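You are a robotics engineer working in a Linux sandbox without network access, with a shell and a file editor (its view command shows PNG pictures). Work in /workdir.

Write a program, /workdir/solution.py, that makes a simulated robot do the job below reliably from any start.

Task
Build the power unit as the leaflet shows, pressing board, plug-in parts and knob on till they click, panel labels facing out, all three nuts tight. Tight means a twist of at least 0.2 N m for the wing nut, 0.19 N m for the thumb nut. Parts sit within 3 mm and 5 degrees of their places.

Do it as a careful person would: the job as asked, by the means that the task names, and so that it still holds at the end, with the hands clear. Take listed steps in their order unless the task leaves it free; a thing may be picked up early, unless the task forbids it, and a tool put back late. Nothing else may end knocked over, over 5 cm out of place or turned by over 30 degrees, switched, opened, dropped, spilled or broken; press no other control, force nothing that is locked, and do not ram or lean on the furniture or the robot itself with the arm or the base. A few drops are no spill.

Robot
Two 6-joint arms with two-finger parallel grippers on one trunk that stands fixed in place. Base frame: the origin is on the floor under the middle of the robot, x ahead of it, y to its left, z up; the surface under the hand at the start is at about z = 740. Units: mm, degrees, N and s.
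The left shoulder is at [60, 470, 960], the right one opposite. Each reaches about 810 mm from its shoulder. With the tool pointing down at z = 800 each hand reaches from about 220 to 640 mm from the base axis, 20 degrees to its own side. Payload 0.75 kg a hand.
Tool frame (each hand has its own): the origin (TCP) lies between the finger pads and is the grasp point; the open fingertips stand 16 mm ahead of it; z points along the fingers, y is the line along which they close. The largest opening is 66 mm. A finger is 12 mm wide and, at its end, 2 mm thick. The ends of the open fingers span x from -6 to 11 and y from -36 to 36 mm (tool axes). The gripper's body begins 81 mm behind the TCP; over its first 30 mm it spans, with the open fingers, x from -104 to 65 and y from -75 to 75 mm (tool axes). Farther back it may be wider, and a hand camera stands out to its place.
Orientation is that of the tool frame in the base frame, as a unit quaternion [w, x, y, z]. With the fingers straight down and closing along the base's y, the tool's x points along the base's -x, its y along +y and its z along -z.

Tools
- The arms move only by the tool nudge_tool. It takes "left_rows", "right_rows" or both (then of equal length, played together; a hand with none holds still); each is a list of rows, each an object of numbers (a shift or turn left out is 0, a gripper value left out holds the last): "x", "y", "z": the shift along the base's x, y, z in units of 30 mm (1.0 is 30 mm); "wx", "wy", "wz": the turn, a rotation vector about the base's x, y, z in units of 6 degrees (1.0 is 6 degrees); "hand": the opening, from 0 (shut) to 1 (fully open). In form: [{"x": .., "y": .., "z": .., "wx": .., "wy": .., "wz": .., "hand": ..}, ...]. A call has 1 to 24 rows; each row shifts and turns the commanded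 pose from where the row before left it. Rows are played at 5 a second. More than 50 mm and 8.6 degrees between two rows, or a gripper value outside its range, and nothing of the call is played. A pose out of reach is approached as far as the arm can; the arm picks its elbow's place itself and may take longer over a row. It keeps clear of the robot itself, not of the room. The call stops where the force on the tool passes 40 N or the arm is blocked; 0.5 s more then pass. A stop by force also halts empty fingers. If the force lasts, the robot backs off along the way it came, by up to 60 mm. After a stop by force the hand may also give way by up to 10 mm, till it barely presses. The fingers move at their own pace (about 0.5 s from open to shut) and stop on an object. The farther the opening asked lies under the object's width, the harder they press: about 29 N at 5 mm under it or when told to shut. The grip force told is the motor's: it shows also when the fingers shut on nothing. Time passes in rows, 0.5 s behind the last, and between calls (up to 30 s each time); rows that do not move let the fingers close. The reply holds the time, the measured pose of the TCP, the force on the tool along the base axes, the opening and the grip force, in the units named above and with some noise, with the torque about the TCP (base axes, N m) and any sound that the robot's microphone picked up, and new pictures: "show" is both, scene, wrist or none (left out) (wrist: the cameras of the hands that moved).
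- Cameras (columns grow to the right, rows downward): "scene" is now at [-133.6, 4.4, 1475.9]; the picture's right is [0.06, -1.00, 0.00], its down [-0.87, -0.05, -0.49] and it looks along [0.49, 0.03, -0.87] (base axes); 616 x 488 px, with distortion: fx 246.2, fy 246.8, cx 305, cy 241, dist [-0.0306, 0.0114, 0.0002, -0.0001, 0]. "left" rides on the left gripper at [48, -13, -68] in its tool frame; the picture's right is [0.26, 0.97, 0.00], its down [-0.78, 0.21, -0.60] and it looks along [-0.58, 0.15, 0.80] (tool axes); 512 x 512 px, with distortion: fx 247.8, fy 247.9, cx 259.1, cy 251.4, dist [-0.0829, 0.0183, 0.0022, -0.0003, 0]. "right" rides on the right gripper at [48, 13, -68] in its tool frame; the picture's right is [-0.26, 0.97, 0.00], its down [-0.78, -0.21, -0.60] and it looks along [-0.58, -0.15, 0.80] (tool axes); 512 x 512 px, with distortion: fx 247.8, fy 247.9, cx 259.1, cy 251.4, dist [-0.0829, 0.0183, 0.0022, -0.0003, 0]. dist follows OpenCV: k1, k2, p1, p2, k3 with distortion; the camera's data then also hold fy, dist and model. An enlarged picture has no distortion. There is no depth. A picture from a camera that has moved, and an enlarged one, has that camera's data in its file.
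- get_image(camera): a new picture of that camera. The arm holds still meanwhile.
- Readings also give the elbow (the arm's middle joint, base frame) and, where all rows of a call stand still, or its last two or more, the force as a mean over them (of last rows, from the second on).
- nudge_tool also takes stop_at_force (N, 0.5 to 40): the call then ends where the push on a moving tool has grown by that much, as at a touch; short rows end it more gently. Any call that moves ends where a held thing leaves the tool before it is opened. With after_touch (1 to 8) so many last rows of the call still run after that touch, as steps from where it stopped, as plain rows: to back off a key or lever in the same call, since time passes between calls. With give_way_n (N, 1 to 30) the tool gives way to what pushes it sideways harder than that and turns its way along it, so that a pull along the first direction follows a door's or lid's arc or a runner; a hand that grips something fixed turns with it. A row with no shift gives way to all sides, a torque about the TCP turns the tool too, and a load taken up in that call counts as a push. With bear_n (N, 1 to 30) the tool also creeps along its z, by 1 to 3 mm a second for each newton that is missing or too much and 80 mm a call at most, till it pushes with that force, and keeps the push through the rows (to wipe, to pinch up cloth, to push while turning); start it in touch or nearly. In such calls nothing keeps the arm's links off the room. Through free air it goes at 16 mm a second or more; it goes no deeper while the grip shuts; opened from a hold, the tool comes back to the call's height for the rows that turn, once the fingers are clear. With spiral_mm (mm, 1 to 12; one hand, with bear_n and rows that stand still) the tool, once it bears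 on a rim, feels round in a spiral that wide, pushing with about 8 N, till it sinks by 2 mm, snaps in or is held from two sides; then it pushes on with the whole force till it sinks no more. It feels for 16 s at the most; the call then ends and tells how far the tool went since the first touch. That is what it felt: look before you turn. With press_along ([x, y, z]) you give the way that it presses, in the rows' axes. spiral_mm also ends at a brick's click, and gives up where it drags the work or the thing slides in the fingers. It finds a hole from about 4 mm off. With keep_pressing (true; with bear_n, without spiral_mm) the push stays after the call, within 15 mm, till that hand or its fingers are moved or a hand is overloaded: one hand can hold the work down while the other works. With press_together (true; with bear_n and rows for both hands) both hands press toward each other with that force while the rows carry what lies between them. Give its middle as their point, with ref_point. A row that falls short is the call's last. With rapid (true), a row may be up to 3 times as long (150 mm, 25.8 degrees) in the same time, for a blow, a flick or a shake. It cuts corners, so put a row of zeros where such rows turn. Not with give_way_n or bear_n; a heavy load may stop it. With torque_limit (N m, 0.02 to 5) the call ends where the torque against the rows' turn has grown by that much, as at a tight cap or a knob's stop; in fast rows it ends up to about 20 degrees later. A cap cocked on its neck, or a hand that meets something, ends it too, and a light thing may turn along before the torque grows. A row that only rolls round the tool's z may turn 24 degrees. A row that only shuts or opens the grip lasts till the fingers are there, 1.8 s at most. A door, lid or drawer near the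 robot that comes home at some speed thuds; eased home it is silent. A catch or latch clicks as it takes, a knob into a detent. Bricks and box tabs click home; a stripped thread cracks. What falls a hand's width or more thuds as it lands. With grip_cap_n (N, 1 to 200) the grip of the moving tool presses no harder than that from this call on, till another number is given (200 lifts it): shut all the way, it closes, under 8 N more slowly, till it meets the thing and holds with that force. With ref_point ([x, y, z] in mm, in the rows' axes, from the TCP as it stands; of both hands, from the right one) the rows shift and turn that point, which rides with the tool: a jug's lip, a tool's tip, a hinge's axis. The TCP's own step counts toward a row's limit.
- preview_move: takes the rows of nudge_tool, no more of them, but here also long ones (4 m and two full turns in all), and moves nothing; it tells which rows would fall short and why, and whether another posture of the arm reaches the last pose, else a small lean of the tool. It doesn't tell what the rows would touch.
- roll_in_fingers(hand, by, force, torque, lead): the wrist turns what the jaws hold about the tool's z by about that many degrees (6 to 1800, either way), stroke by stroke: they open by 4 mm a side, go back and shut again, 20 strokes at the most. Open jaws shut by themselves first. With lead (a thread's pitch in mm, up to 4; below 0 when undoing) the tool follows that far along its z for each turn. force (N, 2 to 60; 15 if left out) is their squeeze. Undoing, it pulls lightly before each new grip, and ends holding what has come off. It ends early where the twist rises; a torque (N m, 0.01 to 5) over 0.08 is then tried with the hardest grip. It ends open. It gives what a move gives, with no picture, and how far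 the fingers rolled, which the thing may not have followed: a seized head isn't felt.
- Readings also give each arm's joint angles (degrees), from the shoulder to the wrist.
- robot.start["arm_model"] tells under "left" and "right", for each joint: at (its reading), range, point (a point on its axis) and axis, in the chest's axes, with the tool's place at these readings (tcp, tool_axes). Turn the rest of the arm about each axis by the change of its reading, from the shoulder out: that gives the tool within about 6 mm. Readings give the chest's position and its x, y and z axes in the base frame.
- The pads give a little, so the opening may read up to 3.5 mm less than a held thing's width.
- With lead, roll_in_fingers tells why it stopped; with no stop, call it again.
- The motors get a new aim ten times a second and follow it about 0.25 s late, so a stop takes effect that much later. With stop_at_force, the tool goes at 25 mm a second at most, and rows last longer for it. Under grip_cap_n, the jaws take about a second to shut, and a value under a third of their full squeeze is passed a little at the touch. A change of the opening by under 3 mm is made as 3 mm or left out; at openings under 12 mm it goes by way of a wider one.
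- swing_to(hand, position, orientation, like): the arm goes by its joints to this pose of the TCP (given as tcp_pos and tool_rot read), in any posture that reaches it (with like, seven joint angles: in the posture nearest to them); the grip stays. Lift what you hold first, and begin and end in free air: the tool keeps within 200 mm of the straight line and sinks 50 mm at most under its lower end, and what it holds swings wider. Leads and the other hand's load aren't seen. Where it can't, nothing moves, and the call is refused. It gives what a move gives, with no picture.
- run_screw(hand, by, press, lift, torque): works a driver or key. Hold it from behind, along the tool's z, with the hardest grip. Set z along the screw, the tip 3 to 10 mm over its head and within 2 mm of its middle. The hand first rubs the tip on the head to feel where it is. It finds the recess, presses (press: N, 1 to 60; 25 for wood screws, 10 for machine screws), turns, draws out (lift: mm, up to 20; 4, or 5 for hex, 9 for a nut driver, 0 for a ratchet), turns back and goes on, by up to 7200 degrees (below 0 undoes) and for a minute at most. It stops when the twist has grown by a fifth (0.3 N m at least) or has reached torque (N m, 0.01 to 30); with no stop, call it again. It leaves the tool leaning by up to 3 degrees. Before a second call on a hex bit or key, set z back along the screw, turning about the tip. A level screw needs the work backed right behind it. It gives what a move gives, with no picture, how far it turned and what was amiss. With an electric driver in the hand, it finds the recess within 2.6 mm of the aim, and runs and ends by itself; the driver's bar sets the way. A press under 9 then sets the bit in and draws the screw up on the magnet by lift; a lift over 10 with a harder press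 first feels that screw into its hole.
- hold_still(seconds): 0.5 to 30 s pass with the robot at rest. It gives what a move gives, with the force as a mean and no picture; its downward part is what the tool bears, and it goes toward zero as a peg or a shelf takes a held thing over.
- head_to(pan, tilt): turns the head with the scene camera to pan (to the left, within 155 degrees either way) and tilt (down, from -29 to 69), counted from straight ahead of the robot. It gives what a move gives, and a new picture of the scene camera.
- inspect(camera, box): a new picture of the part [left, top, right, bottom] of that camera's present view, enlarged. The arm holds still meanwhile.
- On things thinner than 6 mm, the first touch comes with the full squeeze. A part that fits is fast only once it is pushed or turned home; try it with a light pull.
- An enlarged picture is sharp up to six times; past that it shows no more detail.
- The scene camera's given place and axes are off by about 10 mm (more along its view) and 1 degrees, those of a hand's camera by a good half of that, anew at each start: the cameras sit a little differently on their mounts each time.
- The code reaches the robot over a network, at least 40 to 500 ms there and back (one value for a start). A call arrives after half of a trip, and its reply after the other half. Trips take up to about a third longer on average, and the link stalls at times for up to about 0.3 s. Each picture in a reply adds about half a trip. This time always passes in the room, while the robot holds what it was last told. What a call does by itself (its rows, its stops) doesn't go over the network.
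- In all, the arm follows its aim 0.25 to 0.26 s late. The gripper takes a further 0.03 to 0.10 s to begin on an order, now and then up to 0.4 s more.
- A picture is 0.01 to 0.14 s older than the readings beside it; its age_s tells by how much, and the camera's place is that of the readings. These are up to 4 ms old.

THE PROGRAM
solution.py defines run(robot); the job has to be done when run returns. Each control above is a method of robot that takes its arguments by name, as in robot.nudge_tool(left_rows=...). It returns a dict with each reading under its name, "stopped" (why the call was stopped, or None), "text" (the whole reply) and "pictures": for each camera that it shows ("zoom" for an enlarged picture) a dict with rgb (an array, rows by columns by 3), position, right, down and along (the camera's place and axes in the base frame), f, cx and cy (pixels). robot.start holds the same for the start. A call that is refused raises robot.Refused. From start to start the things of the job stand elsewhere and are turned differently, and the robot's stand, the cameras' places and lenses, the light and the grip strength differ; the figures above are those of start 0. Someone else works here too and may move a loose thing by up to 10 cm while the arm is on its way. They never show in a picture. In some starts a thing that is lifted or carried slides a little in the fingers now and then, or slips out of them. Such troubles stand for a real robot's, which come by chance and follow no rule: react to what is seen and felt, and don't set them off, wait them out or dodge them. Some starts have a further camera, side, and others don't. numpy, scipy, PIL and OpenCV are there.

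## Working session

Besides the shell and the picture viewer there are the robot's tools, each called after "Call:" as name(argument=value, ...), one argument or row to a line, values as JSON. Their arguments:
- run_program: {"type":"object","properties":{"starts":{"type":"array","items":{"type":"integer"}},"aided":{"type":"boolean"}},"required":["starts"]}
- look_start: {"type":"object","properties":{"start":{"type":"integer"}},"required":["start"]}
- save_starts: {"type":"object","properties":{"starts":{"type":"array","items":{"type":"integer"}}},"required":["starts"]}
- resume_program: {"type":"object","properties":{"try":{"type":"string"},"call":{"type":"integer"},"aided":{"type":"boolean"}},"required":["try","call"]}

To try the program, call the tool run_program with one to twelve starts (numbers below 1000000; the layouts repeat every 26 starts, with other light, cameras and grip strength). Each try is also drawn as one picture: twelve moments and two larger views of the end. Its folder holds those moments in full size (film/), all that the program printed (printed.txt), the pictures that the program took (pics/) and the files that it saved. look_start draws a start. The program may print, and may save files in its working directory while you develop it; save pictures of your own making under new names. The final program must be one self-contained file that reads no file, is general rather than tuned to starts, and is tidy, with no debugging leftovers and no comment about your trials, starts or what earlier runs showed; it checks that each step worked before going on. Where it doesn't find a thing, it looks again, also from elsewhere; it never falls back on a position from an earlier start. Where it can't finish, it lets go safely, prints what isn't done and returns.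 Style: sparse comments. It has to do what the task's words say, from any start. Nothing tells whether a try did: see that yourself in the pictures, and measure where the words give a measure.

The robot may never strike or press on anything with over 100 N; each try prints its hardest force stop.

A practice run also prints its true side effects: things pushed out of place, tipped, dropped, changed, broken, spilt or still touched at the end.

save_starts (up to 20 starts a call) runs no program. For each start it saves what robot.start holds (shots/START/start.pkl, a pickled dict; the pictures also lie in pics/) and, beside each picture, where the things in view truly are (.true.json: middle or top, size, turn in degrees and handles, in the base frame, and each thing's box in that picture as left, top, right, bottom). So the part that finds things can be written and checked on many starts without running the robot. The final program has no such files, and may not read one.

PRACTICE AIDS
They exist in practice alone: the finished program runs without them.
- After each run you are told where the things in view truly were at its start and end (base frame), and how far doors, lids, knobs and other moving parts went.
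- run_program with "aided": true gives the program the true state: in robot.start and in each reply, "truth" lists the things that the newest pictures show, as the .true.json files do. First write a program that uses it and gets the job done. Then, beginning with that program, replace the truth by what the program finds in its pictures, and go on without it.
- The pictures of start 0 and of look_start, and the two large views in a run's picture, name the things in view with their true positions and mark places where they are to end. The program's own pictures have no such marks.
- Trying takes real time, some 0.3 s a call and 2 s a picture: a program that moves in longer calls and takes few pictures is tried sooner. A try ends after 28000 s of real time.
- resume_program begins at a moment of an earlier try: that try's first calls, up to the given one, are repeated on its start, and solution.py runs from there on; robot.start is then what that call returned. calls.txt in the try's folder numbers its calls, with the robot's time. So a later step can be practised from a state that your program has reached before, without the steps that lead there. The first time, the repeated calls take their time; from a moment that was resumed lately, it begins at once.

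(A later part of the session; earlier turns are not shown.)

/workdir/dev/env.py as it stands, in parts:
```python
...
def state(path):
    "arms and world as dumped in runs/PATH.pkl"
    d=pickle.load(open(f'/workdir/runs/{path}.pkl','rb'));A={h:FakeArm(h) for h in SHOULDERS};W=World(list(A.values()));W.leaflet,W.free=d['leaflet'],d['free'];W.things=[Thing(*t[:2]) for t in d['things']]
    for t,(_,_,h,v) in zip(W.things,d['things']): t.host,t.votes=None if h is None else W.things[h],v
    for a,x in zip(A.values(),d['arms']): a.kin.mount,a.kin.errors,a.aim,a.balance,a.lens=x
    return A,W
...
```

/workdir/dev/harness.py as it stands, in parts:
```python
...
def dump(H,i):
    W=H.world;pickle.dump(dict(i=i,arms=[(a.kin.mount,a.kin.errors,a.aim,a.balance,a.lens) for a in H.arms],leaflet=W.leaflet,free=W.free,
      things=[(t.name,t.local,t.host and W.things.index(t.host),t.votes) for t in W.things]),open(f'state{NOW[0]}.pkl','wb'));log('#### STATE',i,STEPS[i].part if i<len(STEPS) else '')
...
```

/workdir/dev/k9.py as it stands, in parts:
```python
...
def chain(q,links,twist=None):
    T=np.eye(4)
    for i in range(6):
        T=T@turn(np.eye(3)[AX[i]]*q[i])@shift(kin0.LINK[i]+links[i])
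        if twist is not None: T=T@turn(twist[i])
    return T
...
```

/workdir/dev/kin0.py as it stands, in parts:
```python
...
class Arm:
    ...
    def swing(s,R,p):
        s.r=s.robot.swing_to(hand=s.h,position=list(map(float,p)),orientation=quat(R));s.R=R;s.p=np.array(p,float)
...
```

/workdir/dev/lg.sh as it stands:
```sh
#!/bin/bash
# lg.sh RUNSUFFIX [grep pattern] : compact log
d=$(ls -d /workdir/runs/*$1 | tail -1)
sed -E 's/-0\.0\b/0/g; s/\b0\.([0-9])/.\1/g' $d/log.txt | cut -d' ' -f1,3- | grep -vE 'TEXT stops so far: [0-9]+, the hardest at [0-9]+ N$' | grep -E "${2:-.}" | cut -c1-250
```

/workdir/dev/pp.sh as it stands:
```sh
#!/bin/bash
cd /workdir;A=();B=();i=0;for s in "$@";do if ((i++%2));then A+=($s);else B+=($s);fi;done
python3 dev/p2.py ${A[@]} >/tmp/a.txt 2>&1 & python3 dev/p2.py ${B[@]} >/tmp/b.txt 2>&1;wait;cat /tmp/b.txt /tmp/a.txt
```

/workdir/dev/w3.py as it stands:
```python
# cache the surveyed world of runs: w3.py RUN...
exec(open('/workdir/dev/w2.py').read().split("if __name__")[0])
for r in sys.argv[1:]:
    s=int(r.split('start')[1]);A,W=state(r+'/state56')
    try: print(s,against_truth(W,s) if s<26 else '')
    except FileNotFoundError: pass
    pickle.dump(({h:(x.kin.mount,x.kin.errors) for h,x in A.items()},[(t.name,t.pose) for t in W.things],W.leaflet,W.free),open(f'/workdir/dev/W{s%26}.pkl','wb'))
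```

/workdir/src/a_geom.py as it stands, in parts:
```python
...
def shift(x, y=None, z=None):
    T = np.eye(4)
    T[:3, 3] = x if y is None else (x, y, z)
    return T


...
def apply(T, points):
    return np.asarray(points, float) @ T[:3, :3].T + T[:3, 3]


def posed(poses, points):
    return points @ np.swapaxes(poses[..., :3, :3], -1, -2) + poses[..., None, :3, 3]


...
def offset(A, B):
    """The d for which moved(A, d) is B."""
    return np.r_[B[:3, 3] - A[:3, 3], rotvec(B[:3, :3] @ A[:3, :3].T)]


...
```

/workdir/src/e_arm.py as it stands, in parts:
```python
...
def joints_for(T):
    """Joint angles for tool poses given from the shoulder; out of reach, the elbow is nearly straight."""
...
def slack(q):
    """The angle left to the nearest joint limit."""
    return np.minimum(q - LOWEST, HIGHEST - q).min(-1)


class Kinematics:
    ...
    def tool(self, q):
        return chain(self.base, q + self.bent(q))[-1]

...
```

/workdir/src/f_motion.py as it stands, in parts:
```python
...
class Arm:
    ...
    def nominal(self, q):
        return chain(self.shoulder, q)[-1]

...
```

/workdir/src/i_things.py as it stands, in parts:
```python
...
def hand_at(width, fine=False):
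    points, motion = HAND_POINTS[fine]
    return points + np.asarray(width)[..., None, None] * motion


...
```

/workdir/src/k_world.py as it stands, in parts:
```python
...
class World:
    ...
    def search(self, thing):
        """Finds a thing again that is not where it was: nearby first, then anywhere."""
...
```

View /workdir/runs/040_start17/film.png

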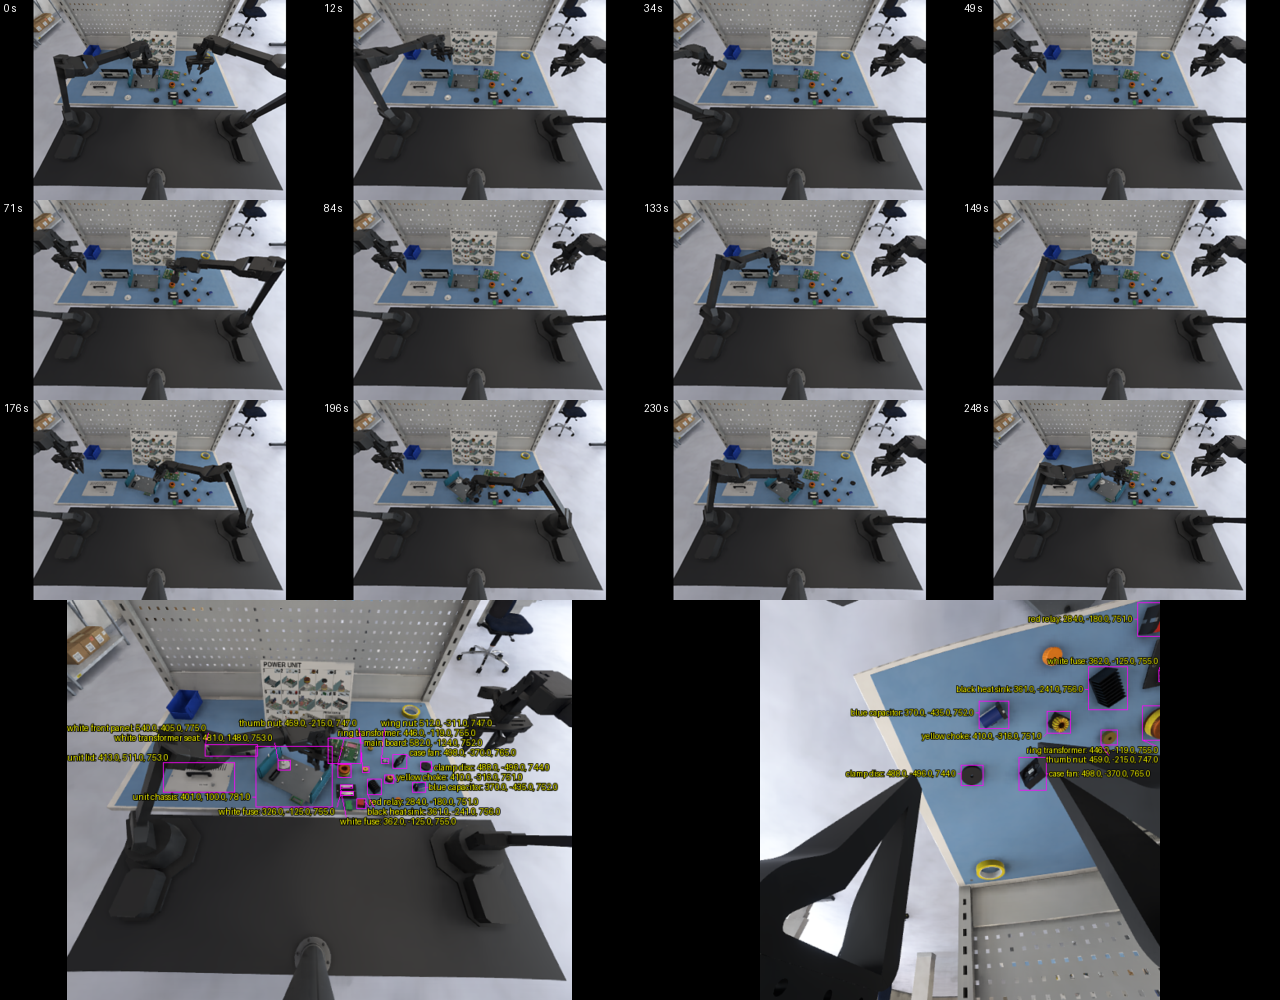

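```bash
cd /workdir && tail -n +81 dev/env.py; cat dev/top.py; cat dev/w3.py; cat dev/ed.py; cat dev/sheet.py
```

```text
    return A,V
NOTES=[]
def note(*a): NOTES.extend(a)
def log(*a): pass
def snap(*a): pass
def load_world(s,A=None):
    C,TH,lf,fr=pickle.load(open(f'/workdir/dev/W{s}.pkl','rb'));A=A or [FakeArm(h) for h in SHOULDERS]
    for a in A: a.kin.mount,a.kin.errors=C[a.side]
    W=World(A);W.things=[Thing(n,T) for n,T in TH];W.leaflet,W.free=lf,fr;return W
def checkpoint(*a): pass
def state(path):
    "arms and world as dumped in runs/PATH.pkl"
    d=pickle.load(open(f'/workdir/runs/{path}.pkl','rb'));A={h:FakeArm(h) for h in SHOULDERS};W=World(list(A.values()));W.leaflet,W.free=d['leaflet'],d['free'];W.things=[Thing(*t[:2]) for t in d['things']]
    for t,(_,_,h,v) in zip(W.things,d['things']): t.host,t.votes=None if h is None else W.things[h],v
    for a,x in zip(A.values(),d['arms']): a.kin.mount,a.kin.errors,a.aim,a.balance,a.lens=x
    return A,W
def wrap(a): return (a+np.pi)%(2*np.pi)-np.pi
def fitview(run,n,A):
    "view n of a run with the fit that was logged for it"
    d=f'/workdir/runs/{run}/v/{n}';v=mkview(pickle.load(open(d+'.pkl','rb')),A);F=pickle.load(open(d+'.fit','rb'));v.pose=F['pose'];v.n=n
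    return v,F['T'],[(SHAPES[k],T) for k,T in F['others']],F
exec(open('/workdir/dev/env.py').read())
def topview(W,extra=(),k=2):
    X,Y=np.mgrid[860:140:-k,820:-480:-k];P=np.stack([X,Y,X*0+741],-1).reshape(-1,3);eye=np.array([500,150,1e5])
    _,c,_,who=cast(W.bodies()+[(SHAPES['leaflet'],W.leaflet)]+list(extra),eye,unit(P-eye));im=np.uint8(list(PALETTE.values()))[c].reshape(*X.shape,3)
    im[(who.reshape(X.shape)<0)&~W.free[cells_of(P)].reshape(X.shape)]=(90,0,90)
    for S in SHOULDERS.values():
        for r in(575,700): cv2.circle(im,(int((820-S[1])/k),int((860-S[0])/k)),int(r/k),(255,255,0),1)
    return im
if __name__=='__main__': save('c1',grid([lab(topview(load_world(int(s)),k=2.6),s) for s in sys.argv[1:]],3))
def sub(p,*pairs):
    p='/workdir/'+p;s=open(p).read()
    for a,b in zip(pairs[::2],pairs[1::2]):
        assert s.count(a)==1,(s.count(a),a)
        s=s.replace(a,b)
    open(p,'w').write(s)
def cut(p,a,b,new):
    "replace from marker a up to (not including) marker b; b=None: to the end"
    p='/workdir/'+p;s=open(p).read();assert s.count(a)==1,(s.count(a),a);i=s.index(a);j=s.index(b,i+1) if b else len(s)
    open(p,'w').write(s[:i]+new+s[j:])
import sys,glob,cv2,os;sys.path.insert(0,'/workdir/dev')
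from vis import *
d=sorted(glob.glob(f'/workdir/runs/*{sys.argv[1]}'))[-1];sz=int(sys.argv[2]);N=sorted(int(os.path.basename(f)[:-4]) for f in glob.glob(d+'/v/*.pkl'));ims=[]
for a in sys.argv[3:]:
    lo,hi=map(int,(a+'-'+a).split('-')[:2])
    for n in N:
        if lo<=n<=hi:
            if os.path.exists(f'{d}/v/{n}.jpg'): ims.append(cv2.imread(f'{d}/v/{n}.jpg')[...,::-1])
            else: im=bright(cv2.imdecode(pickle.load(open(f'{d}/v/{n}.pkl','rb'))['jpg'],1),.7);cv2.putText(im,str(n),(3,20),0,.7,(255,255,0),2);ims.append(im)
save('c1',grid(ims,min(len(ims),1600//sz),(sz,sz)));print(len(ims))cat: dev/w3.py: No such file or directory
```

```bash
cd /workdir && ls -lt dev | head -30; ls dev/W*.pkl | tr '\n' ' '; ls -l src; git -C /workdir status 2>&1 | head -2; which git
```

```text
total 94480
drwxr-xr-x 2 agent agent     4096 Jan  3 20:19 __pycache__
-rw-r--r-- 1 agent agent     2737 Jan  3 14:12 harness.py
-rw-r--r-- 1 agent agent      413 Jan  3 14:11 t1.py
-rwxr-xr-x 1 agent agent      535 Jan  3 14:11 tw.sh
-rw-r--r-- 1 agent agent     2007 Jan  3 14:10 p2.py
-rwxr-xr-x 1 agent agent      272 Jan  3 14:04 lg.sh
-rw-r--r-- 1 agent agent    86033 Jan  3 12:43 W3.pkl
-rw-r--r-- 1 agent agent     6227 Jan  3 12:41 env.py
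-rw-r--r-- 1 agent agent    86033 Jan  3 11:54 W20.pkl
-rw-r--r-- 1 agent agent    86033 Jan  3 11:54 W7.pkl
-rw-r--r-- 1 agent agent    86033 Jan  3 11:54 W6.pkl
-rw-r--r-- 1 agent agent    86033 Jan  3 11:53 W1.pkl
-rw-r--r-- 1 agent agent    86033 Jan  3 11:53 W24.pkl
-rw-r--r-- 1 agent agent    86033 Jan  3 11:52 W9.pkl
-rw-r--r-- 1 agent agent    86033 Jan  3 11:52 W5.pkl
-rw-r--r-- 1 agent agent    86033 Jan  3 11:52 W4.pkl
-rw-r--r-- 1 agent agent    86033 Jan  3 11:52 W12.pkl
-rw-r--r-- 1 agent agent    86033 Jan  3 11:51 W2.pkl
-rw-r--r-- 1 agent agent    86033 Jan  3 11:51 W0.pkl
-rw-r--r-- 1 agent agent      637 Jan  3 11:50 colours.py
-rwxr-xr-x 1 agent agent      921 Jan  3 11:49 ls.sh
-rw-r--r-- 1 agent agent     1519 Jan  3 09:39 lint.py
-rwxr-xr-x 1 agent agent      506 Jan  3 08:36 go.sh
-rwxr-xr-x 1 agent agent      221 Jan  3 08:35 pp.sh
-rw-r--r-- 1 agent agent     1464 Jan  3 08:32 nut.py
-rw-r--r-- 1 agent agent      661 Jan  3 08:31 p4.py
-rw-r--r-- 1 agent agent     1714 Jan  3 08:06 t3.py
-rw-r--r-- 1 agent agent      427 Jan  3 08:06 t2.py
-rw-r--r-- 1 agent agent      452 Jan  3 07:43 ed.py
dev/W0.pkl dev/W1.pkl dev/W12.pkl dev/W18.pkl dev/W2.pkl dev/W20.pkl dev/W24.pkl dev/W3.pkl dev/W4.pkl dev/W5.pkl dev/W6.pkl dev/W7.pkl dev/W9.pkl total 152
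-rw-r--r-- 1 agent agent  2109 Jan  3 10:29 a_geom.py
-rw-r--r-- 1 agent agent  5946 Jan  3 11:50 b_shape.py
-rw-r--r-- 1 agent agent  8406 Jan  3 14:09 c_parts.py
-rw-r--r-- 1 agent agent 11317 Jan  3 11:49 d_vision.py
-rw-r--r-- 1 agent agent  4867 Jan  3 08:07 e_arm.py
-rw-r--r-- 1 agent agent 13335 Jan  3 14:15 f_motion.py
-rw-r--r-- 1 agent agent  5414 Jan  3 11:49 g_calibrate.py
-rw-r--r-- 1 agent agent 13896 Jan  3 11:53 h_find.py
-rw-r--r-- 1 agent agent  9736 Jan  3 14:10 i_things.py
-rw-r--r-- 1 agent agent  8592 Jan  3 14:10 j_plan.py
-rw-r--r-- 1 agent agent 21004 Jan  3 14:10 k_world.py
-rw-r--r-- 1 agent agent 12246 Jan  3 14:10 m_build.py
-rw-r--r-- 1 agent agent  6118 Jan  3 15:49 n_job.py
bash: line 35: git: command not foundwhich: no git in (/usr/local/sbin:/usr/local/bin:/usr/sbin:/usr/bin:/sbin:/bin)
```

```bash
cd /workdir && cat > dev/w3.py <<'E'
# cache worlds from the first state of runs
exec(open('/workdir/dev/env.py').read())
for r in sys.argv[1:]:
    f=sorted(glob.glob(f'/workdir/runs/{r}/state*.pkl'),key=lambda f:int(f.split('state')[-1][:-4]))
    if not f: print('none',r);continue
    A,W=state(f[0][len('/workdir/runs/'):-4]);s=int(r.split('start')[1])%26
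    pickle.dump(({h:(a.kin.mount,a.kin.errors) for h,a in A.items()},[(t.name,t.pose) for t in W.things],W.leaflet,W.free),open(f'/workdir/dev/W{s}.pkl','wb'))
E
python3 dev/w3.py $(cd runs; ls -d 037_* 040_*); ls dev/W*.pkl | tr '\n' ' '; mkdir -p bak && cp -r src bak/src_ctx9; ls runs/037_start8 runs/039_start25
```

```text
dev/W0.pkl dev/W1.pkl dev/W10.pkl dev/W11.pkl dev/W12.pkl dev/W13.pkl dev/W14.pkl dev/W15.pkl dev/W16.pkl dev/W17.pkl dev/W18.pkl dev/W19.pkl dev/W2.pkl dev/W20.pkl dev/W21.pkl dev/W22.pkl dev/W23.pkl dev/W24.pkl dev/W3.pkl dev/W4.pkl dev/W5.pkl dev/W6.pkl dev/W7.pkl dev/W8.pkl dev/W9.pkl runs/037_start8:
calls.txt
film.png
log.txt
printed.txt
solution.py
state1026.pkl
state105.pkl
state1076.pkl
state1124.pkl
state1182.pkl
state1215.pkl
state138.pkl
state1540.pkl
state166.pkl
state1792.pkl
state204.pkl
state499.pkl
state555.pkl
state56.pkl
state629.pkl
state708.pkl
state784.pkl
state841.pkl
state878.pkl
state913.pkl
state968.pkl
v

runs/039_start25:
v
```

```bash
cd /workdir && time dev/pp.sh 17 22 23 21 19 15
```

```text
17 5  sea:L> boa:!!!out of reach[l20 -155,41]{discR>}[l10 40,-69]R3>3 tra:R>L> dis:R>L> win:R>L> cho:R>L> cap:~~L5>5L4>5L>(9.0) cap:R4>5L> hea:R1>1 rel:~R4>5L>(4.2) fus:R1>1 fus:R1>1 ter:R4>5L> fan:R>L> fro:L> rea:[l0 -58,16]L> lid:L> kno:R1>1 thu:R>L> thu:R> moved 96 -7
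23 4  sea:L2>2 boa:R1>1L4>4L1>1(4.8) tra:L2>2 dis:L2>2 win:[l20 -78,45]L1>1 cho:R>L> cap:R4>5L> cap:R3>3R4>5L>(5.1) hea:R>L> rel:R>R4>5L>(4.2) fus:R>L> fus:R>L> ter:R1>1R4>5L>(4.4) fan:R>L> fro:L> rea:L> lid:L> kno:R>L> thu:R>L> thu:R2>2 moved 75 14
19 4  sea:L> boa:R1>1L2>2 tra:L> dis:L> win:R>L> cho:R>L> cap:R4>5L> cap:R4>5L> hea:R>L1>1 rel:R>R4>5L>(4.1) fus:L1>1 fus:L> ter:L>L4>5L>(3.9) fan:R>L> fro:L> rea:L> lid:L> kno:R>L> thu:L1>1 thu:[l10 -35,35]R>L> moved 37 -10
22 4  sea:L> boa:R1>1L5>5L1>1(6.2) tra:L> dis:R>L> win:R>L> cho:L3>3L> cap:R>R4>5L>(4.2) cap:~R4>5L>(4.0) hea:R>L1>1 rel:R1>1R4>5L>(4.3) fus:L1>1 fus:L> ter:L>L4>5L>(3.9) fan:R>L> fro:L> rea:L1>1 lid:L> kno:R>L> thu:L1>1 thu:[l10 -35,35]R>L> moved 37 -10
21 6  sea:L> boa:{relaR1>1}{heatR>}{wingR>}R4>4L2>2(4.4) tra:L> dis:L> win:R>L> cho:R>L> cap:L>L4>5L>(4.0) cap:!!!out of reach[l0 -110,0]L3>3R4>5L>(5.5) hea:R>L> rel:R4>5L>(4.1) fus:L> fus:L> ter:R5>4L> fan:R1>1L> fro:L> rea:L> lid:L> kno:R>L> thu:L1>1 thu:R>L> moved 54 -27
15 4  sea:L> boa:R3>3L3>3(4.4) tra:L> dis:L> win:L> cho:R1>1L> cap:R4>5L> cap:R4>5L> hea:R>L1>1 rel:R>R4>5L>(4.1) fus:L> fus:L> ter:L5>4L> fan:R1>1L> fro:L> rea:L1>1 lid:L> kno:R>L> thu:L> thu:[l20 -42,42]L2>2 moved 49 -10
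real	0m14.269s
user	0m27.580s
sys	0m0.247s
```

```bash
cd /workdir && python3 dev/top.py 17 22 23 21 19 15
```

```text
(no output)
```

View /workdir/pics/c1.png

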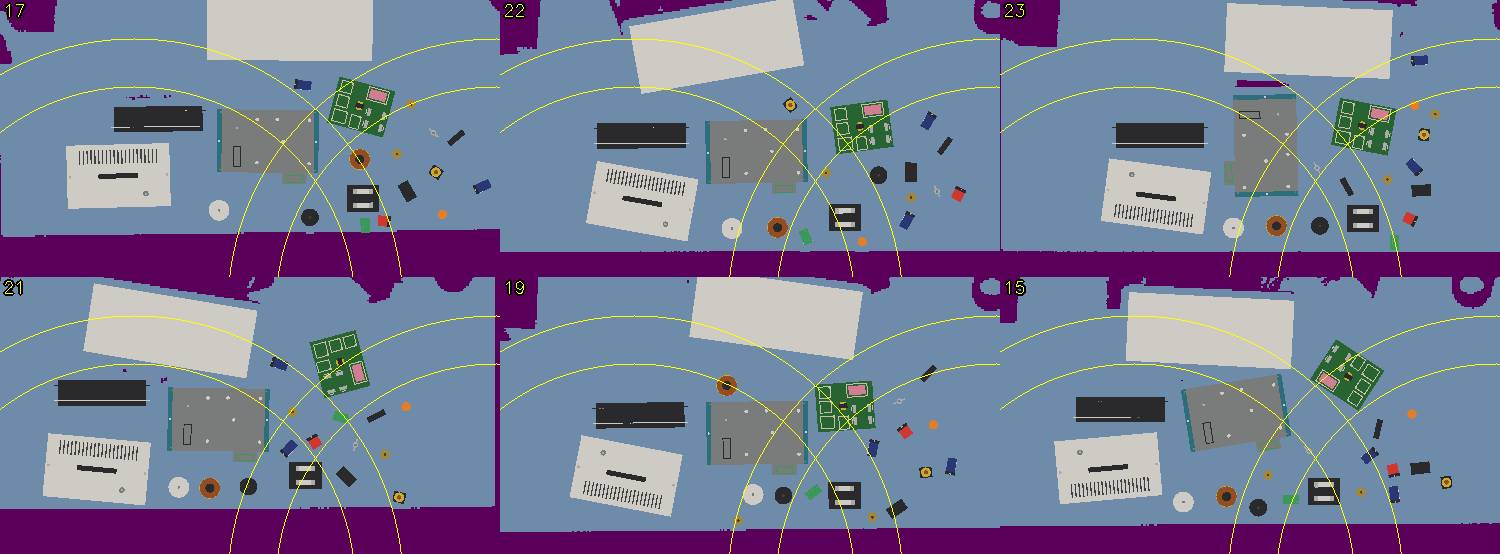

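```bash
cd /workdir && dev/lg.sh 040_start22 | awk '$1>=660' | cut -c1-330 | head -24; awk '$1>=660 && $1<=672' runs/040_start22/trace.txt; sed -n '660,670p' runs/040_start22/calls.txt | cut -c1-300
```

```text
660 sight choke .62 .57 476 [-.2 -.3 .5 -.2 1.2 -.9]
660 check [.5 .3 -.5 .3 -.2 .2] heard: snap
660 #### STATE 6 capacitor
663 sight capacitor .58 .85 455 [.4 .4 .3 -.1 -.2 -.6]
663 evidence [330.0 311.9 254.4 91.6] [11.6 -.1 -18.9 -35.8]
663 votes [29.8 .0 -76.3 -256.0]
663 == pick capacitor 4.00 right 23.50 41.99
665 sight capacitor .72 .49 512 [.1 1.0 .0 -.1 -.2 -.7]
668   TEXT right hand out of reach, approached as far as the arm can: row 3 (row 3: the arm would meet the robot's body; short by 4.0 mm and .0 degrees)
668 !!! TROUBLE the right arm fell short (out of reach)
669 == pick capacitor 4.01 right 23.50 42.23
671 sight capacitor .71 .47 514 [0 .2 .3 0 0 .1]
674   TEXT right hand out of reach, approached as far as the arm can: row 2 (row 2: the arm would meet the robot's body; short by 4.0 mm and .0 degrees)
674 !!! TROUBLE the right arm fell short (out of reach)
675 == pick capacitor 4.01 right 23.50 42.27
677 sight capacitor .71 .49 513 [.0 -.1 0 .0 .0 0]
680   TEXT right hand out of reach, approached as far as the arm can: row 2 (row 2: the arm would meet the robot's body; short by 4.0 mm and .0 degrees)
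680 !!! TROUBLE the right arm fell short (out of reach)
681 == pick capacitor 4.01 right 23.50 42.27
683 sight capacitor .72 .48 515 [.0 -.1 -.2 0 0 0]
686   TEXT right hand out of reach, approached as far as the arm can: row 3 (row 3: the arm would meet the robot's body; short by 3.0 mm and .0 degrees)
686 !!! TROUBLE the right arm fell short (out of reach)
687 == pick capacitor 4.02 right 23.50 42.30
689 sight capacitor .72 .47 519 [-.3 .3 -.1 .0 .0 .0]
661 l 12 [-126.1 316.1 202.7] [305.1 461.6 1019.3] [-0.8 -19.9 115.5 0.2 85.0 -0.7] [4.9 -0.5 -0.2] 38.6
662 r 10 [-44.3 220.6 -198.9] [266.9 -257.3 828.2] [45.7 5.8 128.9 0.1 46.7 -13.1] [-2.5 -3.5 1.5] 65.5
664 r 18 [10.0 28.9 -41.7] [282.8 -223.8 784.9] [70.6 28.6 118.0 -44.7 62.8 145.1] [-0.8 0.1 3.3] 53.6
666 r 1 [1.1 -5.4 -6.0] [284.4 -227.5 779.1] [70.2 29.0 119.0 -45.7 61.3 146.3] [0.6 2.8 3.7] 53.6
667 r 2 [-2.7 0.1 -10.1] [282.9 -229.2 769.3] [70.2 30.5 119.2 -46.1 60.3 147.8] [0.1 3.1 3.0] 53.6
668 r 3 [0.6 -0.9 -10.3] [282.9 -229.2 769.1] [70.2 30.5 119.2 -46.1 60.2 147.8] [0.2 3.2 3.5] 53.6
669 r 2 [0.0 0.0 0.0] [282.9 -229.2 769.1] [70.2 30.5 119.2 -46.1 60.2 147.8] [0.5 3.4 3.2] 53.6
670 r 1 [-0.0 7.9 22.0] [281.9 -228.7 781.7] [70.6 28.7 119.1 -45.3 62.1 145.5] [0.6 -1.4 -5.7] 53.6
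672 r 1 [1.6 -2.4 -12.8] [282.6 -228.3 776.6] [70.6 29.6 119.1 -45.9 61.5 147.3] [-3.9 -6.1 3.1] 53.6
660 926.6 s inspect
661 930.2 s nudge_tool
662 932.9 s nudge_tool
663 933.1 s inspect
664 940.5 s nudge_tool
665 940.6 s inspect
666 941.7 s nudge_tool
667 942.8 s nudge_tool
668 944.0 s nudge_tool
669 945.1 s nudge_tool
670 947.2 s nudge_tool
```

```bash
cd /workdir && dev/lg.sh 040_start21 | awk '$1>=1084' | cut -c1-200 | head -70
```

```text
1084 sight fuse .72 .83 450 [.1 -.4 -.3 .5 -.1 0]
1084 check [-.1 -.3 -.1 .5 -.2 .0] 
1084 #### STATE 12 terminal block
1087 sight terminal block .61 .86 471 [-22.4 7.6 -.3 0 -.2 179.6]
1087 evidence [151.8 2.3] [4.8 -42.6]
1087 votes [196.9 .0]
1087 == pick terminal block 4.32 right 24 10.11
1089 sight terminal block .55 .93 465 [-.4 -.3 .0 .0 .1 0]
1093 at [-.3 -1.0 -1.3 .4 0 -.3]
1094 grip 22.90 32.90
1096 held .48 421 [-.2 .1 0 .1 .5 .0] 22.90
1096 put 4.24 False [348.8 -64.2 747.0]
1098 anchor [-.2 0 2.7 -.2 1.9 .6]
1098 held .54 423 [-.2 0 2.7 -.2 1.9 .6] 22.90
1103 down [-1.9 .4 .0 -.3 0 -.1]
1106 == pick terminal block 3.13 right 40 40.27
1108 sight terminal block .61 .92 476 [-2.3 -.3 0 0 .2 .5]
1112 at [.1 .6 1.4 .4 .2 .1]
1113 grip 38.90 32.50
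1115 anchor [4.7 .2 -4.4 -.3 23.9 -.1]
1115 held .62 435 [4.7 .2 -4.4 -.3 23.9 -.1] 38.90
1115 put 4.34 False [410.6 -86.1 747.0]
1118 anchor [-2.9 .0 6.0 0 -9.6 .0]
1118 held .69 419 [-2.9 .0 6.0 0 -9.6 .0] 38.90
1123 down [-1.2 -2.2 -1.2 -.1 -.3 .3]
1126 == pick terminal block 3.13 right 40 40.27
1128 sight terminal block .63 .91 475 [-4.1 -.4 -.1 .1 0 .6]
1132 at [-1.0 -1.3 .1 -.5 -.1 0]
1133 grip 38.90 32.40
1135 held .58 489 [.2 .1 .2 .1 .4 -.2] 38.90
1135 put 2.32 False [440.0 48.0 740.0]
1137 held .43 487 [0 .1 .0 .0 -.7 .2] 38.90
1143 down [.5 -.7 .0 .2 .1 -.3]
1146 == pick terminal block .11 left 14 .81
1150 sight terminal block .60 .83 457 [.1 -1.2 -.4 -.3 -.2 -180.0]
1150 evidence [1.6 5.1] [-.5 -.9]
1150 votes [3.1 .0]
1150 !!! TROUBLE the terminal block lies differently
1154 sight terminal block .64 .60 577 [.1 .2 .0 0 -.1 -.2]
1154 evidence [19.1 2.7] [38.9 -2.4]
1154 votes [60.7 .0]
1154 == pick terminal block .11 left 14 .83
1156 sight terminal block .62 .84 456 [-.2 -.2 0 -.3 -.5 -179.8]
1156 evidence [1.5 4.9] [-.4 -.6]
1156 votes [3.2 .0]
1156 !!! TROUBLE the terminal block lies differently
1160 sight terminal block .64 .57 576 [.2 .1 .0 .0 -.1 -.2]
1160 evidence [15.5 2.6] [36.7 -2.6]
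1160 votes [55.4 .0]
1160 == pick terminal block .11 left 14 .83
1162 sight terminal block .61 .82 453 [-.1 -.2 0 -.4 -.6 -179.8]
1162 evidence [1.7 4.7] [-.4 -.9]
1162 votes [2.4 .0]
1162 !!! TROUBLE the terminal block lies differently
1166 sight terminal block .64 .59 574 [-.2 .4 .1 .1 -.1 -.2]
1166 evidence [20.2 2.9] [37.4 -2.3]
1166 votes [59.4 .0]
1166 == pick terminal block .11 left 14 .83
1168 sight terminal block .59 .83 460 [0 -.1 .0 -.4 -.2 -179.8]
1168 evidence [1.6 5.2] [-.6 -3.3]
1168 votes [.9 .0]
1168 !!! TROUBLE the terminal block lies differently
1172 sight terminal block .63 .60 576 [.0 -.2 -.3 -.1 -.2 -.2]
1172 evidence [21.9 3.1] [36.8 -2.4]
1172 votes [58.9 .0]
1172 == pick terminal block .11 left 14 .81
1174 sight terminal block .63 .85 456 [.1 0 .2 -.3 -.5 -179.8]
1174 evidence [1.5 4.8] [-.3 -.8]
1174 votes [2.7 .0]
1174 !!! TROUBLE the terminal block lies differently
```

```bash
cd /workdir && cat > /tmp/a.py <<'E'
exec(open('/workdir/dev/env.py').read())
A,W=state('040_start22/state660');a=A['right'];q=np.array([70.2,30.5,119.2,-46.1,60.2,147.8])*DEG
T=a.kin.tool(q);print(T);F=chain(a.kin.shoulder,q);print(F[:,:3,3]);print(a.kin.errors[12:18]/DEG)
for TT in (T,F[-1]):
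  P=apply(TT,hand_at(53.6,True));i=np.argsort(P[:,0])[:60]
  Q=P[P[:,2]<900];j=np.argsort(Q[:,0])[:5];print(Q[j],apply(inv(TT),Q[j]))
E
python3 /tmp/a.py; cat src/b_shape.py | sed -n 1,60p
```

```text
[[  -0.55    0.67    0.5   278.06]
 [   0.5     0.74   -0.45 -224.71]
 [  -0.67    0.     -0.74  782.02]
 [   0.      0.      0.      1.  ]]
[[  60.   -470.    960.  ]
 [  60.   -470.    960.  ]
 [ 128.96 -278.46 1188.26]
 [ 163.14 -183.52 1015.59]
 [ 180.23 -136.05  929.25]
 [ 232.32 -184.73  852.5 ]
 [ 279.56 -228.88  782.9 ]]
[ 0.1  -0.43 -0.33  0.05 -0.67 -0.95]
[[ 171.8  -169.33  865.93]
 [ 172.6  -240.05  821.62]
 [ 182.83 -179.29  879.32]
 [ 185.19 -174.62  798.67]
 [ 185.2  -154.48  865.95]] [[  30.  -30. -140.]
 [  24.  -82.  -75.]
 [  10.  -30. -140.]
 [  65.  -25.  -81.]
 [  30.  -10. -140.]]
[[ 173.39 -241.84  821.43]
 [ 173.4  -170.67  865.02]
 [ 184.09 -180.7   878.63]
 [ 186.21 -253.87  837.76]
 [ 187.08 -156.08  865.04]] [[  24.  -82.  -75.]
 [  30.  -30. -140.]
 [  10.  -30. -140.]
 [   0.  -82.  -75.]
 [  30.  -10. -140.]]


# ---------------------------------------------------------------- shapes made of convex solids

PALETTE = dict(
    bench=(110, 140, 170), black=(42, 42, 44), white=(205, 203, 195), metal=(170, 170, 170),
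    grey=(122, 124, 124), teal=(45, 110, 125), pcb=(40, 100, 50), cream=(200, 190, 165),
    pink=(210, 125, 145), yellow=(203, 170, 48), copper=(146, 77, 32), navy=(42, 55, 117),
    red=(208, 55, 47), green=(58, 152, 88), orange=(226, 126, 40), brass=(161, 136, 60),
    ink=(65, 65, 65), finger=(40, 40, 40))
COLOUR = {name: i for i, name in enumerate(PALETTE)}
OPPONENT = np.array([[0.4, 0.4, 0.2], [1.3, -1.3, 0], [0.65, 0.65, -1.3]], np.float32) / 255
LOOKS = np.array(list(PALETTE.values()), np.float32) @ OPPONENT.T


class Solid:
    """A convex solid between two polygons. Only its edges named in `use` are looked for:
    b(ottom), t(op), s(ide)."""

    def __init__(self, bottom, top, colour, use="bts"):
        self.bottom, self.top = np.array(bottom, float), np.array(top, float)
        self.colour, self.use = colour, use

    def at(self, T):
        return Solid(apply(T, self.bottom), apply(T, self.top), self.colour, self.use)


def prism(outline, z0, z1, colour, use="bts", top=None):
    low, high = np.array(outline, float), np.array(outline if top is None else top, float)
    return Solid(np.c_[low, np.full(len(low), z0)], np.c_[high, np.full(len(low), z1)], colour, use)


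def rect(w, d, x=0.0, y=0.0):
    return np.array([(-w, -d), (w, -d), (w, d), (-w, d)]) / 2 + (x, y)


def circle(r, x=0.0, y=0.0):
    n = 32 if r > 17 else 24 if r > 5.2 else 14
    a = np.arange(n) * 2 * np.pi / n
    return np.c_[np.cos(a), np.sin(a)] * r * (1 + 3.3 / n ** 2) + (x, y)


def keyed(w, d, cut):
    a, b = w / 2, d / 2
    return [(-a, -b), (a, -b), (a, b - cut), (a - cut, b), (-a, b)]


def blunted(w, d, cut):
    a, b = w / 2, d / 2
    half = np.array([(cut - a, -b), (a - cut, -b), (a, cut - b), (a, b - cut)])
    return np.vstack([half, -half])


def block(x0, x1, y0, y1, z0, z1, colour, use="bts"):
    return prism([(x0, y0), (x1, y0), (x1, y1), (x0, y1)], z0, z1, colour, use)


class Shape:
    def __init__(self, solids):
        self.solids = solids
```

View /workdir/runs/040_start22/film.png

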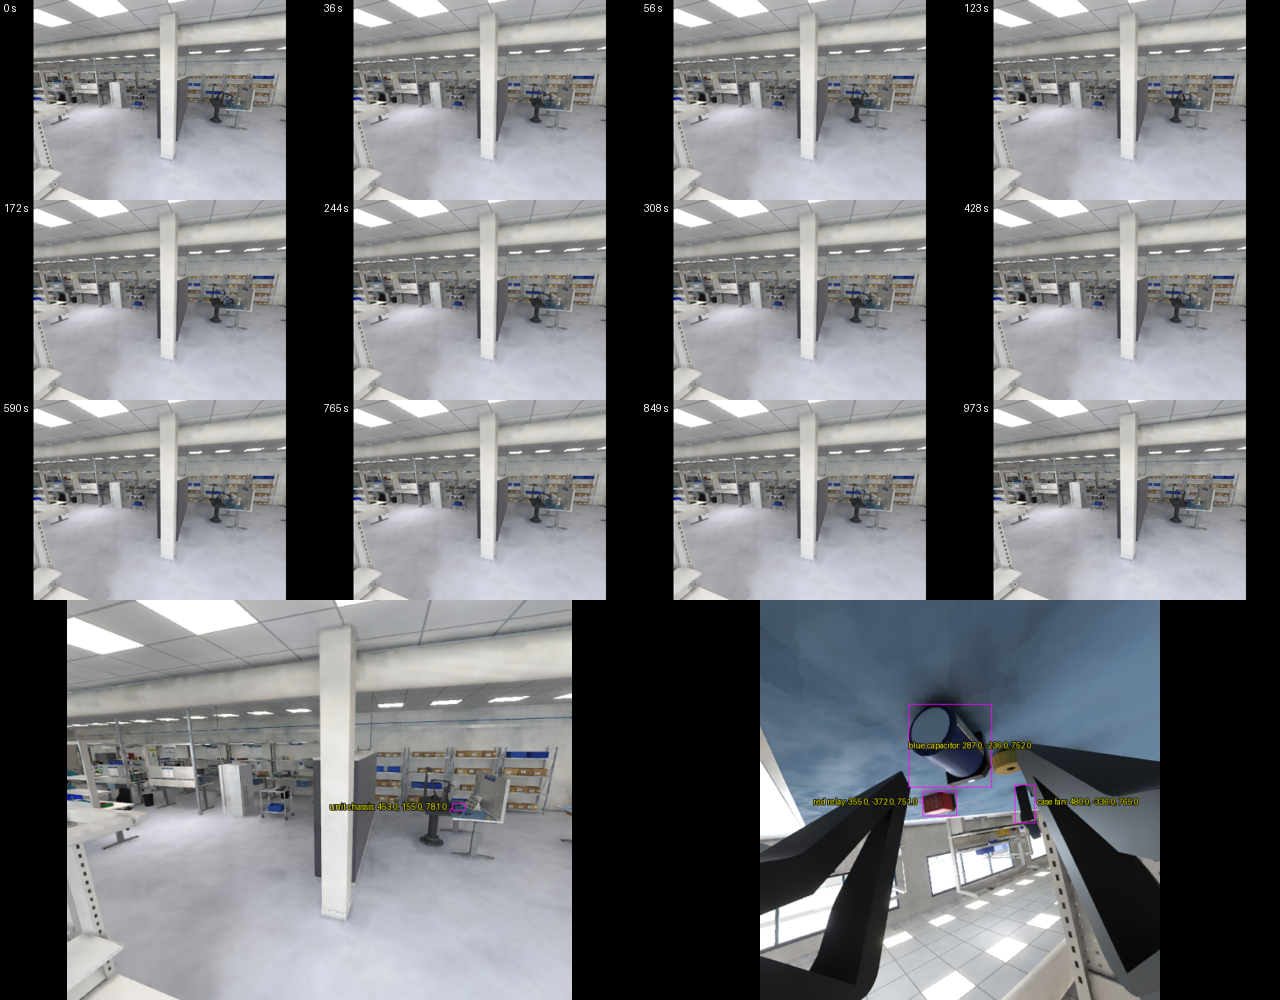

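```bash
cd /workdir && cat > solution.py <<'E'
exec(open('/workdir/dev/harness.py').read())
def run(robot):
    out=[];rng=np.random.default_rng(0)
    A=[Arm(robot,s) for s in SHOULDERS]
    for a in reversed(A): a.swing(PARK)
    for a in A:
        n=0
        while n<110:
            y=rng.uniform(0,600)*(1 if a.side=='left' else -1)
            R=rz(rng.uniform(-1.2,1.2))@ry(-rng.uniform(0,50)*DEG)@DOWN@rz(rng.choice([0,np.pi,rng.uniform(0,6.3)]))
            T=shift(360,y,rng.uniform(750,790))@R@shift(-PAD)
            ok=slack(joints_for(inv(a.shoulder)@np.array([shift(-d,0,0)@T for d in range(0,170,10)])))>0
            k=np.argmin(np.r_[ok,False])
            if k<9: continue
            q=joints_for(inv(a.shoulder)@T)
            P=[a.nominal(x) for x in np.linspace(a.aim,q,8)]+[shift(-10*d,0,0)@T for d in range(1,k)]
            rows=[dict(zip(("x","y","z","wx","wy","wz"),(offset(p,r)/ROW_UNITS).tolist())) for p,r in zip(P,P[1:])]
            try: t=robot.preview_move(**{a.side+'_rows':rows})['text']
            except robot.Refused as e: t='REF '+str(e)
            out.append((a.side,P,t));n+=1
    pickle.dump(out,open('prev.pkl','wb'))
E
```

```text
(no output)
```

Call:
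run_program(
  starts=[22],
  aided=true,
)

```text
start 22: the program ran to its end; ended at 39 s after 222 calls; force stops 0; side effects: none; picture: runs/041_start22/film.png
truly, at the start (base frame, mm): unit chassis middle [453.0, 154.0, 781.0], turned -89.0 degrees; white transformer seat middle [268.0, 219.0, 747.0], turned -101.0 degrees; ring transformer middle [269.0, 101.0, 755.0], turned -127.0 degrees; clamp disc middle [404.0, -164.0, 744.0], turned 48.0 degrees; case fan middle [480.0, -336.0, 765.0], turned 54.0 degrees; white front panel middle [490.0, 455.0, 775.0], turned -90.0 degrees; black rear panel middle [530.0, 455.0, 775.0], turned -90.0 degrees; unit lid middle [339.0, 453.0, 753.0], turned -100.0 degrees; main board middle [530.0, -121.0, 752.0], turned -83.0 degrees; blue capacitor middle [287.0, -236.0, 752.0], turned 150.0 degrees; blue capacitor middle [545.0, -293.0, 752.0], turned 149.0 degrees; yellow choke middle [588.0, 66.0, 751.0], turned 120.0 degrees; red relay middle [355.0, -372.0, 751.0], turned 152.0 degrees; black heat sink middle [412.0, -248.0, 756.0], turned 179.0 degrees; white fuse middle [276.0, -75.0, 755.0], turned -90.0 degrees; white fuse middle [312.0, -75.0, 755.0], turned -90.0 degrees
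truly, at the end (base frame, mm): unit chassis middle [453.0, 154.0, 781.0], turned -89.0 degrees; white transformer seat middle [268.0, 219.0, 747.0], turned -101.0 degrees; ring transformer middle [269.0, 101.0, 755.0], turned -127.0 degrees; clamp disc middle [404.0, -164.0, 744.0], turned 48.0 degrees; case fan middle [480.0, -336.0, 765.0], turned 54.0 degrees; white front panel middle [490.0, 455.0, 775.0], turned -90.0 degrees; black rear panel middle [530.0, 455.0, 775.0], turned -90.0 degrees; unit lid middle [339.0, 453.0, 753.0], turned -100.0 degrees; main board middle [530.0, -121.0, 752.0], turned -83.0 degrees; blue capacitor middle [287.0, -236.0, 752.0], turned 150.0 degrees; blue capacitor middle [545.0, -293.0, 752.0], turned 149.0 degrees; yellow choke middle [588.0, 66.0, 751.0], turned 120.0 degrees; red relay middle [355.0, -372.0, 751.0], turned 152.0 degrees; black heat sink middle [412.0, -248.0, 756.0], turned 179.0 degrees; white fuse middle [276.0, -75.0, 755.0], turned -90.0 degrees; white fuse middle [312.0, -75.0, 755.0], turned -90.0 degrees
```

```bash
cd /workdir && python3 - <<'E'
import pickle,collections
o=pickle.load(open('runs/041_start22/prev.pkl','rb'))
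for s,P,t in o[:8]: print(len(P)-1,t[:420].replace('\n',' | '))
print(sum("robot's body" in t for _,_,t in o))
E
```

```text
23 left hand would fall short: row 21, 22, 23 (row 21: the arm would meet the robot's body; short by 13.0 mm and 0.0 degrees; no clear posture reaches the last pose from here)
23 left hand would fall short: row 19, 20, 21, 22, 23 (row 19: the arm would meet the robot's body; short by 11.0 mm and 0.0 degrees; no clear posture reaches the last pose from here)
23 left hand would fall short: row 19, 20, 21, 22, 23 (row 19: the arm would meet the robot's body; short by 5.0 mm and 0.0 degrees; no clear posture reaches the last pose from here)
23 left hand would fall short: row 13, 14, 15, 16, 17, 18, 19, 20, 21, 22, 23 (row 13: the arm would meet the robot's body; short by 9.0 mm and 0.0 degrees; no clear posture reaches the last pose from here)
23 left hand would fall short: row 19, 20, 21, 22, 23 (row 19: the arm would meet the robot's body; short by 12.0 mm and 0.0 degrees; no clear posture reaches the last pose from here)
23 left hand would fall short: row 17, 18, 19, 20, 21, 22, 23 (row 17: the arm would meet the robot's body; short by 4.0 mm and 0.0 degrees; no clear posture reaches the last pose from here)
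23 left hand would fall short: row 14, 15, 16, 17, 18, 19, 20, 21, 22, 23 (row 14: the arm would meet the robot's body; short by 4.0 mm and 0.0 degrees; no clear posture reaches the last pose from here)
23 left hand would fall short: row 18, 19, 20, 21, 22, 23 (row 18: the arm would meet the robot's body; short by 5.0 mm and 0.0 degrees; no clear posture reaches the last pose from here)
201
```

```bash
cd /workdir && cat > /tmp/a.py <<'E'
exec(open('/workdir/dev/env.py').read())
import re
o=pickle.load(open('runs/041_start22/prev.pkl','rb'));D=[]
for s,P,t in o:
    m=re.search(r"\(row (\d+): the arm would meet the robot's body; short by ([\d.]+)",t)
    if m and int(m[1])>7: D.append(shift(min(float(m[2]),10),0,0)@P[int(m[1])])
D=np.array(D);print(len(D))
H=posed(D,hand_at(66,True))
for top in (830,840,850,860,870,885,900,920):
    x=np.where(H[...,2]<top,H[...,0],1e3).min(1);print(top,np.percentile(x,(0,10,50,90,100)).round())
x=np.where(H[...,2]<850,H[...,0],1e3)
for i in np.argsort(-x.min(1))[[0,1,2,3,4,10,20,-20,-10,-3,-2,-1]]: print(x[i].min().round(),apply(D[i],PAD).round(),'toolx',D[i][:3,0],'z',D[i][:3,2],hand_at(66,True)[x[i].argmin()])
E
python3 /tmp/a.py
```

```text
201
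830 [104. 169. 179. 188. 213.]
840 [ 90. 162. 175. 181. 191.]
850 [ 90. 147. 171. 180. 191.]
860 [ 90. 130. 166. 176. 191.]
870 [ 84. 125. 164. 176. 191.]
885 [ 69. 110. 161. 175. 187.]
900 [ 69. 106. 161. 174. 187.]
920 [ 69. 102. 160. 172. 181.]
191.0 [326. 208. 758.] toolx [ 0.   -0.99 -0.17] z [ 0.74  0.11 -0.66] [ -30.   30. -140.]
191.0 [328. 230. 753.] toolx [-0.64 -0.1  -0.76] z [ 0.75  0.12 -0.65] [  30.   30. -140.]
188.0 [ 310. -167.  762.] toolx [-0.12  0.99 -0.  ] z [ 0.64  0.07 -0.77] [ 24. -82. -75.]
188.0 [309.  90. 766.] toolx [ 0.03  1.   -0.08] z [ 0.64 -0.08 -0.77] [-24. -82. -75.]
188.0 [ 328. -178.  758.] toolx [ 0.82 -0.42  0.39] z [ 0.35 -0.18 -0.92] [-110.   25.  -88.]
185.0 [327. 166. 776.] toolx [0.78 0.42 0.46] z [ 0.4   0.22 -0.89] [-110.  -25.  -88.]
180.0 [ 290. -243.  757.] toolx [-0.73  0.01 -0.68] z [ 0.68 -0.01 -0.73] [ 65. -25. -81.]
146.0 [ 296. -584.  777.] toolx [0.49 0.49 0.72] z [ 0.51  0.51 -0.69] [-112.  -25. -135.]
108.0 [ 247. -188.  781.] toolx [0.88 0.37 0.31] z [ 0.29  0.12 -0.95] [-110.  -25.  -88.]
94.0 [235. -96. 783.] toolx [0.94 0.16 0.3 ] z [ 0.29  0.05 -0.96] [-110.  -25.  -88.]
94.0 [ 226. -105.  762.] toolx [0.98 0.05 0.19] z [ 0.19  0.01 -0.98] [-110.  -25.  -88.]
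90.0 [235. 226. 784.] toolx [ 0.92 -0.01  0.4 ] z [ 0.4  -0.01 -0.92] [-110.   25.  -88.]
```

```bash
cd /workdir && grep -H -i "left the\|thud" runs/0[34]*/log.txt | cut -c1-210; for r in 040_start12:543 040_start23:1156 040_start4:1558; do awk -v n=${r#*:} '$1>=n-2 && $1<=n+1' runs/${r%:*}/trace.txt; echo; done
```

```text
runs/034_start18/log.txt:1014 1270   TEXT stopped in row 3 (left hand): the held thing left the tool; the commanded pose is now the measured one
runs/034_start18/log.txt:1014 1270 !!! TROUBLE the left arm was stopped: stopped in row 3 (left hand): the held thing left the tool; the commanded pose is now the measured one
runs/035_start3/log.txt:508 739   TEXT stopped in row 4 (left hand): the held thing left the tool; the commanded pose is now the measured one
runs/035_start3/log.txt:508 739 !!! TROUBLE the left arm was stopped: stopped in row 4 (left hand): the held thing left the tool; the commanded pose is now the measured one
runs/037_start13/log.txt:101 189   TEXT stopped in row 4 (left hand): the held thing left the tool; the commanded pose is now the measured one
runs/037_start13/log.txt:101 189 !!! TROUBLE the left arm fell short (stopped in row 4 (left hand): the held thing left the tool; the commanded pose is now the measured one)
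runs/037_start21/log.txt:188 306   TEXT stopped in row 5 (right hand): the held thing left the tool; the commanded pose is now the measured one
runs/037_start21/log.txt:188 306 !!! TROUBLE the right arm fell short (stopped in row 5 (right hand): the held thing left the tool; the commanded pose is now the measured one)
runs/037_start8/log.txt:1134 1390   TEXT stopped in row 6 (left hand): the held thing left the tool; the commanded pose is now the measured one
runs/037_start8/log.txt:1134 1390 !!! TROUBLE the left arm fell short (stopped in row 6 (left hand): the held thing left the tool; the commanded pose is now the measured one)
runs/040_start12/log.txt:543 735   TEXT stopped in row 6 (right hand): the held thing left the tool; the commanded pose is now the measured one
runs/040_start12/log.txt:543 735 !!! TROUBLE the right arm fell short (stopped in row 6 (right hand): the held thing left the tool; the commanded pose is now the measured one)
runs/040_start23/log.txt:1156 1425   TEXT stopped in row 5 (left hand): the held thing left the tool; the commanded pose is now the measured one
runs/040_start23/log.txt:1156 1425 !!! TROUBLE the left arm fell short (stopped in row 5 (left hand): the held thing left the tool; the commanded pose is now the measured one)
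runs/040_start4/log.txt:1558 1966   TEXT stopped in row 1 (right hand): the held thing left the tool; the commanded pose is now the measured one
runs/040_start4/log.txt:1558 1966 !!! TROUBLE the right arm fell short (stopped in row 1 (right hand): the held thing left the tool; the commanded pose is now the measured one)
541 r 3 [7.6 4.4 37.5] [526.3 -266.1 775.2] [23.3 38.2 87.3 2.4 44.1 0.4] [4.6 1.3 -6.2] 24.8
543 r 13 [-157.0 301.1 -5.7] [471.1 -155.4 798.3] [37.5 37.6 83.2 1.0 49.6 8.3] [-4.4 -3.8 -0.1] 0.0
544 r 2 [0.0 0.0 0.0] [471.1 -155.4 798.3] [37.5 37.6 83.2 1.0 49.6 8.3] [-5.8 -3.3 0.6] 0.0

1154 l 2 [-0.1 -1.1 -7.1] [489.0 405.6 787.5] [-6.8 29.9 99.0 -3.3 51.0 -100.9] [-1.4 0.4 2.2] 31.9
1155 l 2 [0.0 0.0 0.0] [489.2 405.3 786.9] [-6.9 29.9 99.2 -3.0 50.7 -101.3] [3.2 0.3 4.5] 1.6
1156 l 5 [6.9 -0.5 46.9] [491.0 404.6 819.8] [-7.0 26.3 97.8 -3.0 55.3 -101.6] [-1.3 0.3 -0.4] 0.0
1157 l 2 [0.0 0.0 0.0] [491.0 404.6 819.8] [-7.0 26.3 97.8 -3.0 55.3 -101.6] [-1.7 0.3 -0.5] 0.0

1556 r 1 [-4.3 -4.6 -0.5] [432.8 -30.8 815.6] [50.0 39.3 78.3 -1.3 40.9 -1.8] [12.7 21.5 -6.2] 5.3
1557 r 1 [-4.1 -4.1 -0.6] [425.4 -36.0 815.7] [50.3 38.0 80.6 -1.6 40.5 -1.6] [12.4 22.3 -4.9] 5.3
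1558 r 1 [-5.1 -6.4 0.1] [430.5 -60.3 809.3] [48.2 36.8 84.0 -1.1 39.8 -2.4] [0.2 -0.1 -0.2] 0.0
1559 r 2 [0.0 0.0 0.0] [430.5 -60.3 809.3] [48.2 36.8 84.0 -1.1 39.8 -2.4] [-0.1 0.5 0.9] 0.0
```

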